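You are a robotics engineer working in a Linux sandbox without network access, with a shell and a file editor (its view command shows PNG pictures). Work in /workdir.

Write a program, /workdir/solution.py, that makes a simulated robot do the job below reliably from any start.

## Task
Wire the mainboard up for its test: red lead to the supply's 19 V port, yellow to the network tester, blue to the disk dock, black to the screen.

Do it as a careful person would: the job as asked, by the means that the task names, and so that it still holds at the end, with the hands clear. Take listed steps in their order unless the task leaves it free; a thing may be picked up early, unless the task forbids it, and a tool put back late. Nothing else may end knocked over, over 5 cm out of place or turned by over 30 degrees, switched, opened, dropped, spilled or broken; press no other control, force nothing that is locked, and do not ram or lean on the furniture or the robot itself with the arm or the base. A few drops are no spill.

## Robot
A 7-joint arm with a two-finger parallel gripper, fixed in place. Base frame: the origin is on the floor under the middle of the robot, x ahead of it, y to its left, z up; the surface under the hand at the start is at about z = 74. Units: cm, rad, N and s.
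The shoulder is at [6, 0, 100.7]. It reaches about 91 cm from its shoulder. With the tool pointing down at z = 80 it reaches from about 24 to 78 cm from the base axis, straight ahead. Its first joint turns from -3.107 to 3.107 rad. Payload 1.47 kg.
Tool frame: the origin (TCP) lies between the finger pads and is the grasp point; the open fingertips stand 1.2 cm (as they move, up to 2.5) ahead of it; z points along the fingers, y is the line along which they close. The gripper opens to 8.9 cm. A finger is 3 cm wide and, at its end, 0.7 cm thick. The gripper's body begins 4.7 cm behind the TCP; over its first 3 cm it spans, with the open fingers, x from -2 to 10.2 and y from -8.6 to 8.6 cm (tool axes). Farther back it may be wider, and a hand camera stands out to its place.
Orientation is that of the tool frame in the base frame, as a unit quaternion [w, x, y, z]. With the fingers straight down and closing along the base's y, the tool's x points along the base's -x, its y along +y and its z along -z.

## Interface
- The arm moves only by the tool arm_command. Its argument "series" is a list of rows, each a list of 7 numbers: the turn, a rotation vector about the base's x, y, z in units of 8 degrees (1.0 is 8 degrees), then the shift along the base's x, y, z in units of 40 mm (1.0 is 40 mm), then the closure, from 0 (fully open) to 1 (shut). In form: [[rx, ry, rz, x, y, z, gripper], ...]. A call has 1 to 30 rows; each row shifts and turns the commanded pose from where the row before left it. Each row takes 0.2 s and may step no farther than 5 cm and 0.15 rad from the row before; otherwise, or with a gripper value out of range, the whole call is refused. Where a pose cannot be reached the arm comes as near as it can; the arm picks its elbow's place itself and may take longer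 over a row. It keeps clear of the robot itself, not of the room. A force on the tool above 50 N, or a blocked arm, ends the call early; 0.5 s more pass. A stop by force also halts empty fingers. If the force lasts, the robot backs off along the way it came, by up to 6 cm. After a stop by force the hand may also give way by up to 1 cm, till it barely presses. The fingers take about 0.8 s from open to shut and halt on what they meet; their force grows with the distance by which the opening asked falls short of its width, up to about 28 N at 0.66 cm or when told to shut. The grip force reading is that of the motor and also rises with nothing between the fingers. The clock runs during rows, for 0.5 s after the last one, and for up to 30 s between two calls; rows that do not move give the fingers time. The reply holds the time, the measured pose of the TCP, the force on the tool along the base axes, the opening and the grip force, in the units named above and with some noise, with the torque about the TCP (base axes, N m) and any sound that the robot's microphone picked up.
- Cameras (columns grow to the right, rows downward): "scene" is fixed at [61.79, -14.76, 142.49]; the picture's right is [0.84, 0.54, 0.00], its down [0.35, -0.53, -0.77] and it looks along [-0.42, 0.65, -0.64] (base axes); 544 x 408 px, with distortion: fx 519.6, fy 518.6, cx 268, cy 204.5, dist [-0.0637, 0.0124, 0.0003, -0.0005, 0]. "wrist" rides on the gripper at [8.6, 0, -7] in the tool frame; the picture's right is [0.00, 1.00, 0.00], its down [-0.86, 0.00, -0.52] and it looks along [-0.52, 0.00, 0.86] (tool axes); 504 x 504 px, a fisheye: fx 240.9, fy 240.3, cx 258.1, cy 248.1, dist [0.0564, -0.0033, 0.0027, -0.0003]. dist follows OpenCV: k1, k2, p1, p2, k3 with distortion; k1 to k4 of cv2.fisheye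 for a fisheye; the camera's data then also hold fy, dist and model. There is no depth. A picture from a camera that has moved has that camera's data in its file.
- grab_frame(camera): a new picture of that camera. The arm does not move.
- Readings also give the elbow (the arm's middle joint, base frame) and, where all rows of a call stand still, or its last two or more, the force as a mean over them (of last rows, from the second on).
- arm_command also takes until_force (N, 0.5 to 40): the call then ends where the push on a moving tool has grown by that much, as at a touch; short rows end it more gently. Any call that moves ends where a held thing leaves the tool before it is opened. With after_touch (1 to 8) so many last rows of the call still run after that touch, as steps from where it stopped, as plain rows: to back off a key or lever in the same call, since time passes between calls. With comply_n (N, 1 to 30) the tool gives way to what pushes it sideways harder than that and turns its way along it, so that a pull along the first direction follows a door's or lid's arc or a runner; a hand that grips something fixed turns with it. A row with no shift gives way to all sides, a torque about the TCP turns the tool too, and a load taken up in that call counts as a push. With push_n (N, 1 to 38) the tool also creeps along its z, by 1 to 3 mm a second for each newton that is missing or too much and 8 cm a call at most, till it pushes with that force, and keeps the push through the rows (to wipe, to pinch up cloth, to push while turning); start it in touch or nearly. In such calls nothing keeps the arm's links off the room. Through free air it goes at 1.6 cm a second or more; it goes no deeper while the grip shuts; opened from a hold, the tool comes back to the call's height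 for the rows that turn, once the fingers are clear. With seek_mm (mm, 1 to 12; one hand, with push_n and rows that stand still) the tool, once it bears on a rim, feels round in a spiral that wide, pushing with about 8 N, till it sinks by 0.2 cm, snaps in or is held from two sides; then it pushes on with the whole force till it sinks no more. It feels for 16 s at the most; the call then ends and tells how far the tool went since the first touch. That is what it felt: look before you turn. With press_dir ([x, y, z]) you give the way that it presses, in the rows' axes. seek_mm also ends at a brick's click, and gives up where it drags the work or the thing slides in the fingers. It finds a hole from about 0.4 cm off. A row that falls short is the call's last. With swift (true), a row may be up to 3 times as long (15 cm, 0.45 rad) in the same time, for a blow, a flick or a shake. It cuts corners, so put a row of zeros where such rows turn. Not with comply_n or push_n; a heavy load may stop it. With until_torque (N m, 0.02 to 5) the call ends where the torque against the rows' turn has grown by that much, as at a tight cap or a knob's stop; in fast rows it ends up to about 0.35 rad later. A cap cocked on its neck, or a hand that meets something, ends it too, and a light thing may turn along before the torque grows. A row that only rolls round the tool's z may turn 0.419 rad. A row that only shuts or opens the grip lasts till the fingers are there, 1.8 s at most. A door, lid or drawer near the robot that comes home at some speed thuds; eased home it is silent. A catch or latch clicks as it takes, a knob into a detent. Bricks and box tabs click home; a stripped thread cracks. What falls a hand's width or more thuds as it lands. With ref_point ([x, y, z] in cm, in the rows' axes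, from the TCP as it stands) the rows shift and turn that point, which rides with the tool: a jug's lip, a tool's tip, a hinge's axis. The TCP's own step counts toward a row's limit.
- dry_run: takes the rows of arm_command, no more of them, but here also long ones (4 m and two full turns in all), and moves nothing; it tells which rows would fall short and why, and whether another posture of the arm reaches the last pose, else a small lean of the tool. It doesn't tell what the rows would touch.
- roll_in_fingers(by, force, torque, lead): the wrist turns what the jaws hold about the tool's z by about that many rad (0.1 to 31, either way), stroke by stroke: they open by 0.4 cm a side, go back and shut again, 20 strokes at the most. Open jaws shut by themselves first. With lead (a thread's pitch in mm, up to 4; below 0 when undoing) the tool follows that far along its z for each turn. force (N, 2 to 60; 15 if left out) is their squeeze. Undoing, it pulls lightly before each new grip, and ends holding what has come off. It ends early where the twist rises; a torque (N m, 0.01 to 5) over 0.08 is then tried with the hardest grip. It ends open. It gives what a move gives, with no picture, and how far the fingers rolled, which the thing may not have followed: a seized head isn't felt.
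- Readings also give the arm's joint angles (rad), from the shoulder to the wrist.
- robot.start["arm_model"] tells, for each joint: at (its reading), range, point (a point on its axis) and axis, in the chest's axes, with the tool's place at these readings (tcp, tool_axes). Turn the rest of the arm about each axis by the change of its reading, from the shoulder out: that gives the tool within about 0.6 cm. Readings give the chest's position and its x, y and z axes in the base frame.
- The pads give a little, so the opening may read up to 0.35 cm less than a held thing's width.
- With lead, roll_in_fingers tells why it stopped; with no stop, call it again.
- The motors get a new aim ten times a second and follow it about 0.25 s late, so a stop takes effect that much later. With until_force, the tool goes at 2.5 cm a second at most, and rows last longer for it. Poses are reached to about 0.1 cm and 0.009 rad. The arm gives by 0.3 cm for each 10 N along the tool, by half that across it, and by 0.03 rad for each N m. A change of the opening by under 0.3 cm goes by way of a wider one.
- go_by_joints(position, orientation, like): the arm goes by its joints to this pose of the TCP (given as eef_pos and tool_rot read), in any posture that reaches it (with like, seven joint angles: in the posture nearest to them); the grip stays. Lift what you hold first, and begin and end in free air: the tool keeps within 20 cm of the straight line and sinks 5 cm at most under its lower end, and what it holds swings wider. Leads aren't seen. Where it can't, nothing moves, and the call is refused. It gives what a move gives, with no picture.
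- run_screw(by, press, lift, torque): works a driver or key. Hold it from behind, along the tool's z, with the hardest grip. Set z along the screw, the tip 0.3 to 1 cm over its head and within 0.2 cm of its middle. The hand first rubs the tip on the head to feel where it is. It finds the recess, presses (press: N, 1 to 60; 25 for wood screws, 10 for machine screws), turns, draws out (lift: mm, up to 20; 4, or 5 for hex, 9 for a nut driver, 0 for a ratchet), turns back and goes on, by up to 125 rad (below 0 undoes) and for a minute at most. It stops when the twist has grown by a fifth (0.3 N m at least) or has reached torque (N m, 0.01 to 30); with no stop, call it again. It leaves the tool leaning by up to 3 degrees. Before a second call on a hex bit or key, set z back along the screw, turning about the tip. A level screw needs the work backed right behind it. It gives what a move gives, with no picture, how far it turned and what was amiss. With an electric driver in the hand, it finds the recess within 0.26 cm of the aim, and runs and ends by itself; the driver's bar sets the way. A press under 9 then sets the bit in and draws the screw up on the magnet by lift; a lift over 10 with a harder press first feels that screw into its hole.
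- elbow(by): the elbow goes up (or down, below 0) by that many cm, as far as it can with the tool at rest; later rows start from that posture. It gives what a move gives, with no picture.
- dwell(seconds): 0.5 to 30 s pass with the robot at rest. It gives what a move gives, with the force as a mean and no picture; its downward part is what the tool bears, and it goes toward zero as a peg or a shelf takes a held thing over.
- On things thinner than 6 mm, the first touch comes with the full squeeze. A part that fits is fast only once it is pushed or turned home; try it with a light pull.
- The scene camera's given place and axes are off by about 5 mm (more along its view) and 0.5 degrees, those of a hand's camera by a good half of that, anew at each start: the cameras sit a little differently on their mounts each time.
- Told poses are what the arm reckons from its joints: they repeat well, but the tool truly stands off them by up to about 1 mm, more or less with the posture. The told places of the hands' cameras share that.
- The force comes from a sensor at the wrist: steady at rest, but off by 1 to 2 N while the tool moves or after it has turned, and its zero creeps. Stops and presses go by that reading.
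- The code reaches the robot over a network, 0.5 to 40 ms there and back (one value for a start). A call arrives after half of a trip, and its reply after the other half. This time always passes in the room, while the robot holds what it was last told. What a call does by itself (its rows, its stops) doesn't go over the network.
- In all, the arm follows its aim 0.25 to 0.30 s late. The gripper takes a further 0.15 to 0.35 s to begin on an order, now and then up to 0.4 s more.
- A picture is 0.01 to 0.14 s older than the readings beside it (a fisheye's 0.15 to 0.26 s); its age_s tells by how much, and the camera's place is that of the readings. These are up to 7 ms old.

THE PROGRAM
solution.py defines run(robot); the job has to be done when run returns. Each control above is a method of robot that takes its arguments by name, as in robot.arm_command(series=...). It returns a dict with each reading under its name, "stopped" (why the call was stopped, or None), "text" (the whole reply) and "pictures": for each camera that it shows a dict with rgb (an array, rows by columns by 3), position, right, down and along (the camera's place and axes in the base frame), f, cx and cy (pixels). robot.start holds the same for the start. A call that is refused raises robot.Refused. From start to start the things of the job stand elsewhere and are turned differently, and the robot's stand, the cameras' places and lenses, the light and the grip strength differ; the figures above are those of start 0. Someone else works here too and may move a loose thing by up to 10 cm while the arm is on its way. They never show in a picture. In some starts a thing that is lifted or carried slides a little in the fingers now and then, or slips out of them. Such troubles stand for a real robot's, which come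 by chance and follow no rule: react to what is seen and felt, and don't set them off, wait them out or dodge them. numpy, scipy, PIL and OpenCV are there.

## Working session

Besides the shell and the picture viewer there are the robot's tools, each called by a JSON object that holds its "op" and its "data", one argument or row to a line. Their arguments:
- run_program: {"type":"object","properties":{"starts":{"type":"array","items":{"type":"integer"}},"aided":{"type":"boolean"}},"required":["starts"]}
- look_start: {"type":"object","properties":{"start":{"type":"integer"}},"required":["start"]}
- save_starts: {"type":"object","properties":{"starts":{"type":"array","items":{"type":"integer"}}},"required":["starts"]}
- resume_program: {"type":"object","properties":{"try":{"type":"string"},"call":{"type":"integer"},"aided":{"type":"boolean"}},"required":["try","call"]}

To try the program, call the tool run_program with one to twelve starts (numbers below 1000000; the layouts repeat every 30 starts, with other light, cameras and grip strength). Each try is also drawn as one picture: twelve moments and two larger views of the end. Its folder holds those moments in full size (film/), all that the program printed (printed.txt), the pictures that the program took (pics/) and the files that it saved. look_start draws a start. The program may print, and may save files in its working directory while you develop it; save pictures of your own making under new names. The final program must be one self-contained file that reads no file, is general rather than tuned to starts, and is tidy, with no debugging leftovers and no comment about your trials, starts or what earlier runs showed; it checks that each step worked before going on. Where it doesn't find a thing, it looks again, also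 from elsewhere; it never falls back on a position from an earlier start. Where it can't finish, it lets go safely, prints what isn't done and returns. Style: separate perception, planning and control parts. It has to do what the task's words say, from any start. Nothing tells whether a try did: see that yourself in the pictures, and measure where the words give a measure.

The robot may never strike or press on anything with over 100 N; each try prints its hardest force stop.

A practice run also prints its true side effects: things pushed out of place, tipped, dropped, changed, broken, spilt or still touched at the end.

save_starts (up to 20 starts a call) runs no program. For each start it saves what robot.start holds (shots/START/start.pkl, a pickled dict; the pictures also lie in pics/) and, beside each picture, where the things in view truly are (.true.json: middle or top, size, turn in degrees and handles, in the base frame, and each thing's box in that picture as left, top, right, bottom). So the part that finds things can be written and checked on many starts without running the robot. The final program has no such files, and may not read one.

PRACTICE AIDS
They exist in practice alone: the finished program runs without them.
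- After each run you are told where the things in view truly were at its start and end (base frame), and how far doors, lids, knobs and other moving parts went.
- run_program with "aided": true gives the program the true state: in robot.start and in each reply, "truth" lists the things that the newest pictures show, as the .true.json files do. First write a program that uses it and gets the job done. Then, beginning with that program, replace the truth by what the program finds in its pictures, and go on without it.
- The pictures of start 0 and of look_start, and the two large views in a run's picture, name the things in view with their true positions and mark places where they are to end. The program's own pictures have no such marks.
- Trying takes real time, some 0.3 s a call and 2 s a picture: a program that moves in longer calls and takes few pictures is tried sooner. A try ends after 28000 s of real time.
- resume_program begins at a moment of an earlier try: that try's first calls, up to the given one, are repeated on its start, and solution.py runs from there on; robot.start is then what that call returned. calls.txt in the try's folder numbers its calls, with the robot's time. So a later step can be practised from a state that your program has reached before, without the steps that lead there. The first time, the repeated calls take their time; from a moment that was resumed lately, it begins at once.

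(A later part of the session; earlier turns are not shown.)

View /tmp/m.png

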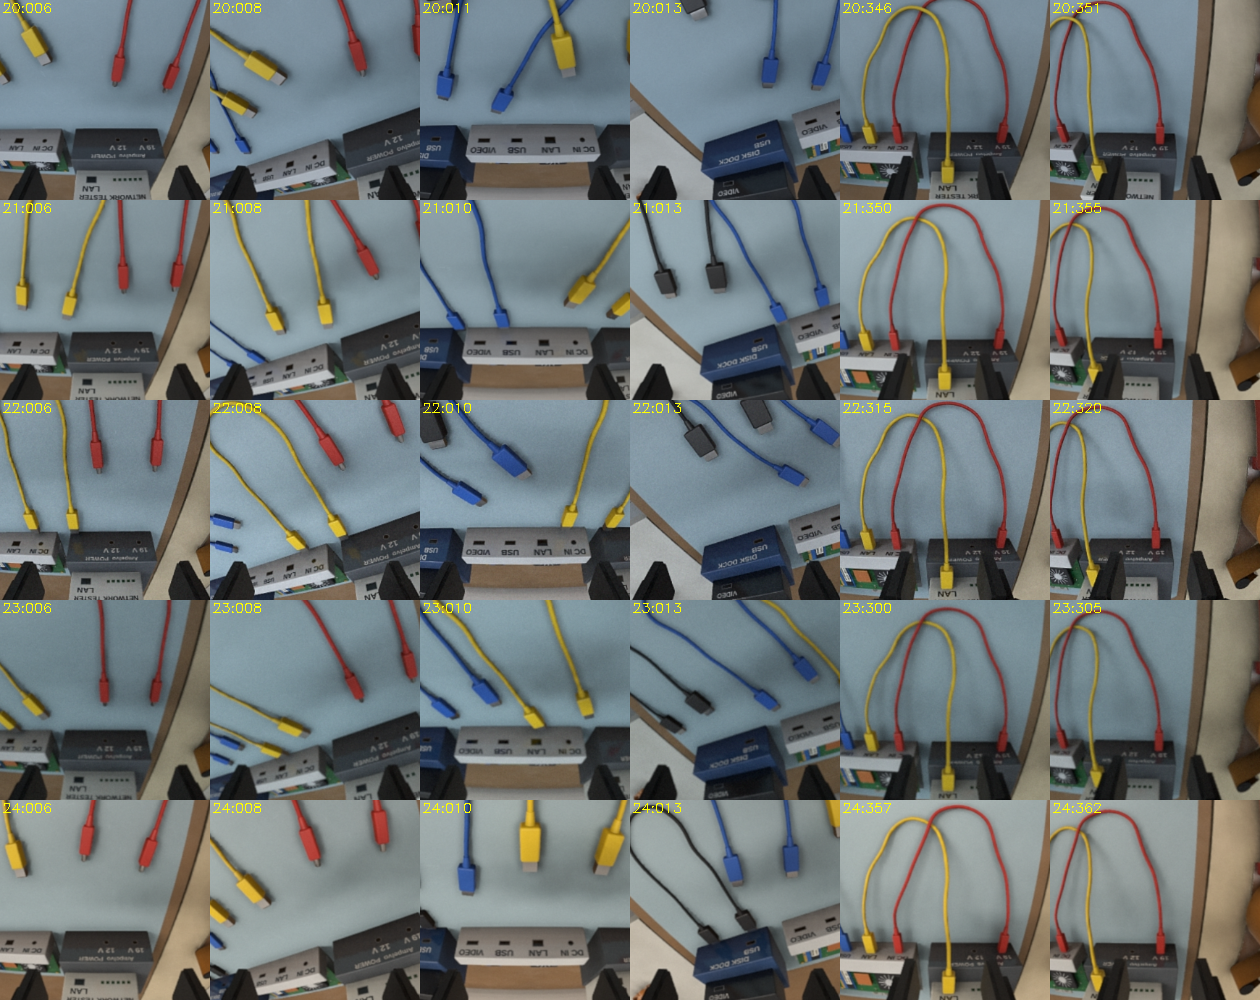

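```bash
cd /workdir && python3 - <<'E'
import cv2, glob, numpy as np
tiles=[]
for s in range(20,30):
    fs=sorted(glob.glob(f'runs/020_start{s}/pics/*_wrist.png'))
    pair=[]
    for f,box in ((fs[2],(225,305,185,345)),(fs[-1],(215,295,150,310))):
        im=cv2.imread(f)[box[0]:box[1],box[2]:box[3]]
        t=cv2.resize(cv2.rotate(im,cv2.ROTATE_180),None,fx=2.4,fy=2.4,interpolation=cv2.INTER_CUBIC)
        t=np.clip(t*1.5,0,255).astype(np.uint8)
        cv2.putText(t,f'{s}',(2,14),0,0.5,(0,255,255),1)
        pair.append(t)
    tiles.append(np.hstack(pair))
cv2.imwrite('/tmp/m2.png',np.vstack([np.hstack(tiles[i:i+2]) for i in range(0,10,2)]))
a=[cv2.imread(f'runs/020_start29/pics/{n}_wrist.png') for n in ('018','021','040')]
fs=sorted(glob.glob('runs/020_start21/pics/*_wrist.png'))
print(fs[-9:])
b=[cv2.imread(f) for f in fs[-8:-5]]
b=[cv2.resize(i[130:382,130:382],None,fx=2,fy=2,interpolation=cv2.INTER_CUBIC) for i in b]
cv2.imwrite('/tmp/m3.png',np.vstack([np.hstack(a),np.hstack(b)]))
E
```

```text
['runs/020_start21/pics/316_wrist.png', 'runs/020_start21/pics/319_wrist.png', 'runs/020_start21/pics/324_wrist.png', 'runs/020_start21/pics/329_wrist.png', 'runs/020_start21/pics/334_wrist.png', 'runs/020_start21/pics/340_wrist.png', 'runs/020_start21/pics/345_wrist.png', 'runs/020_start21/pics/350_wrist.png', 'runs/020_start21/pics/355_wrist.png']
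```

View /tmp/m2.png

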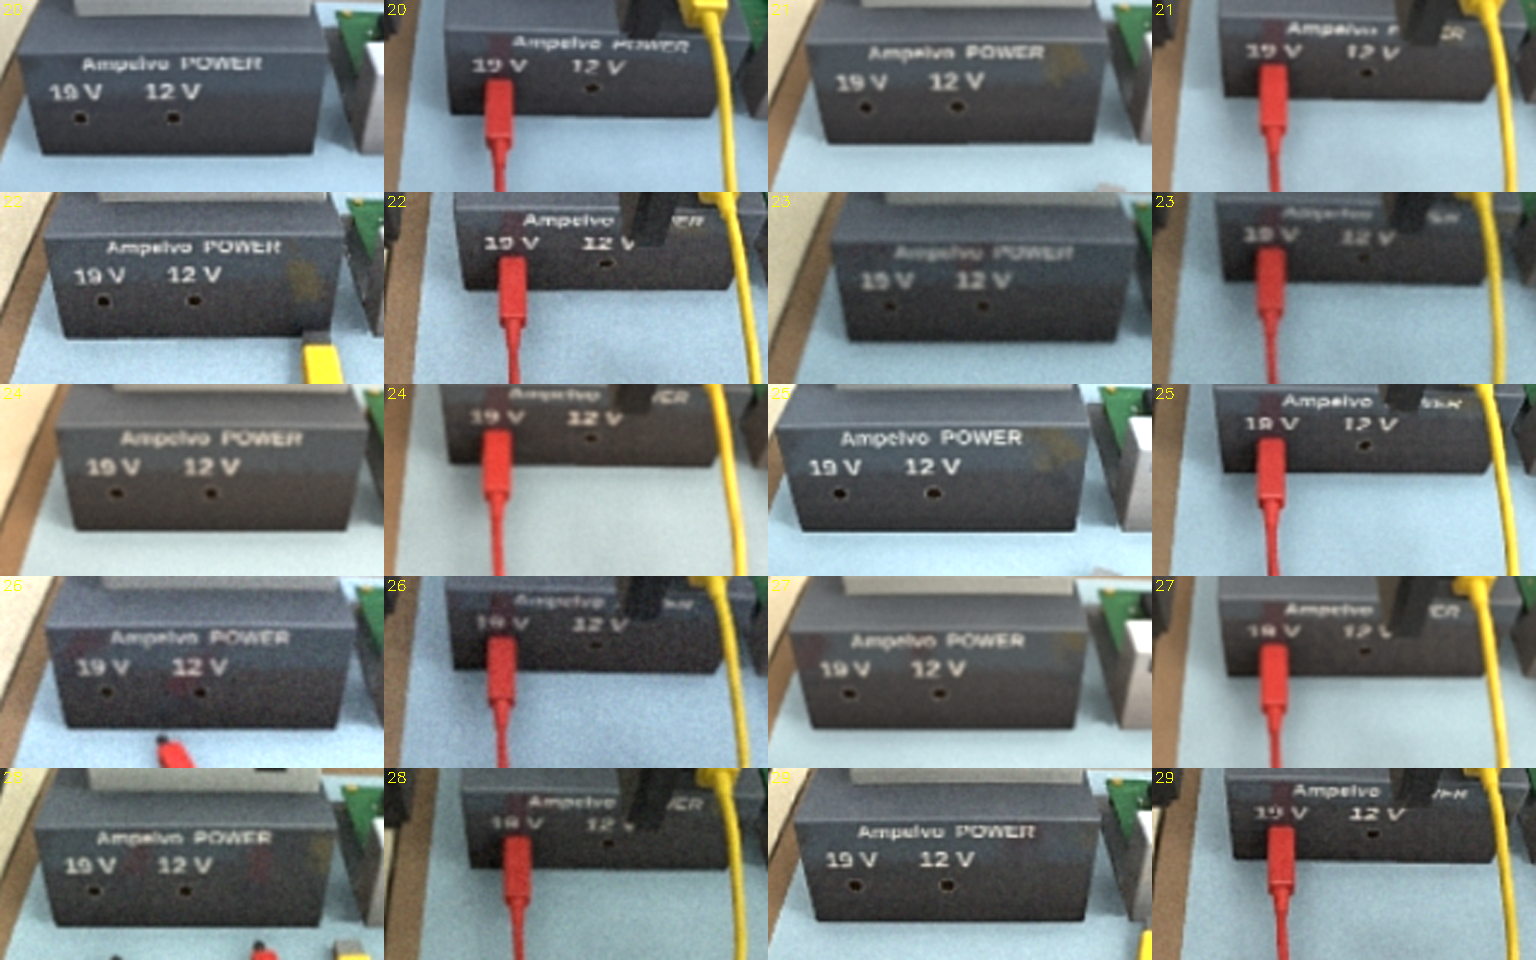

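View /tmp/m3.png

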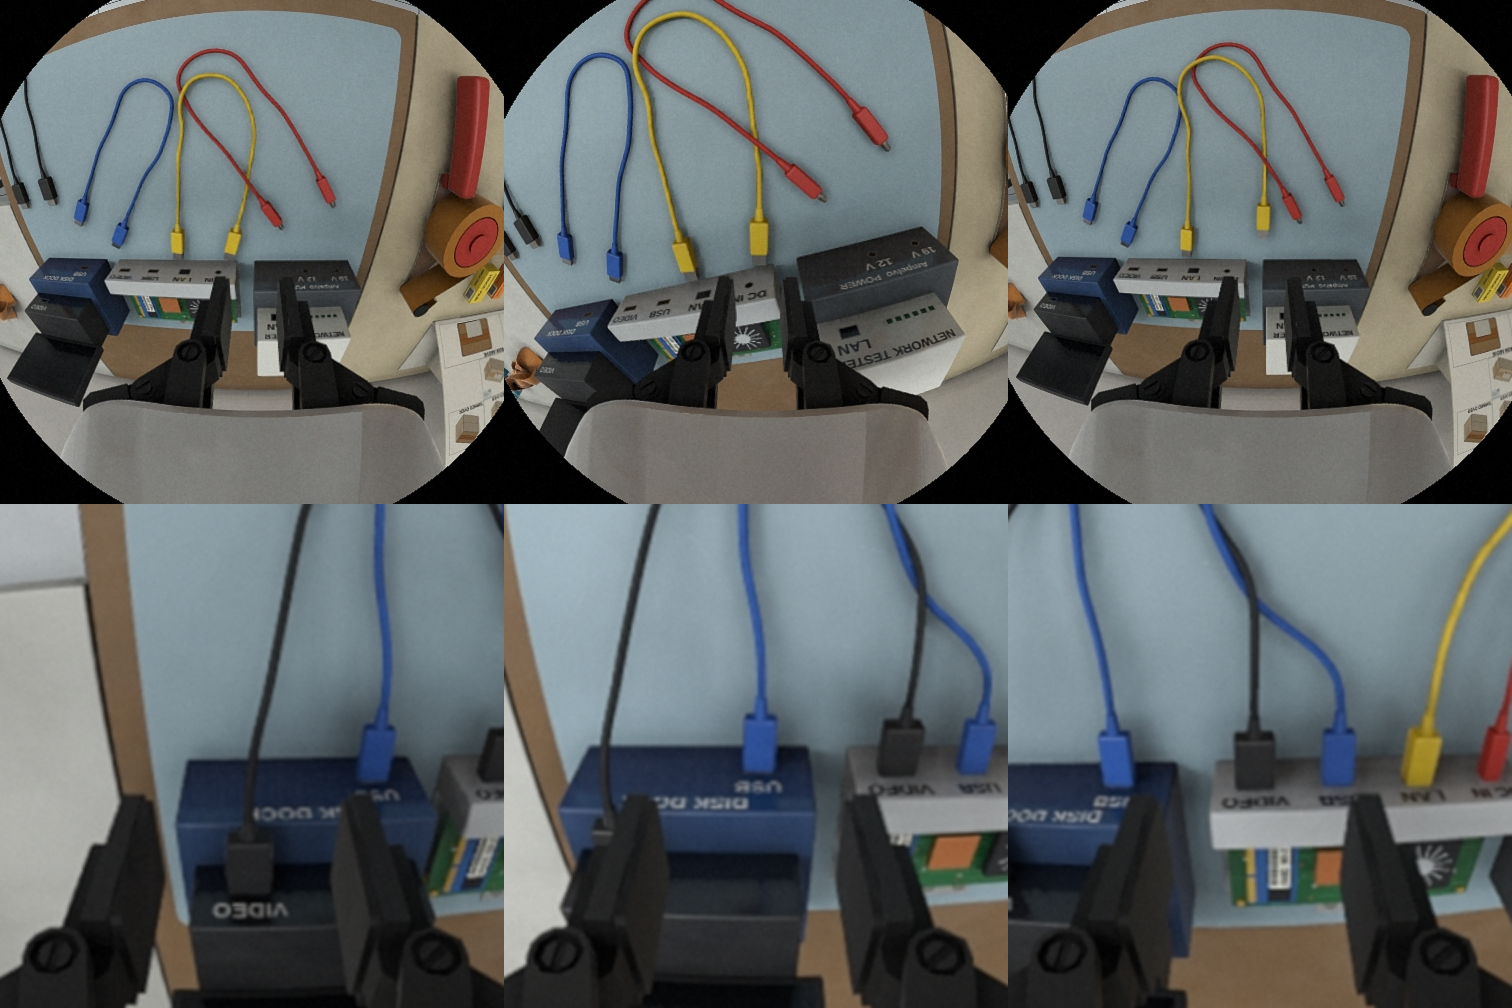

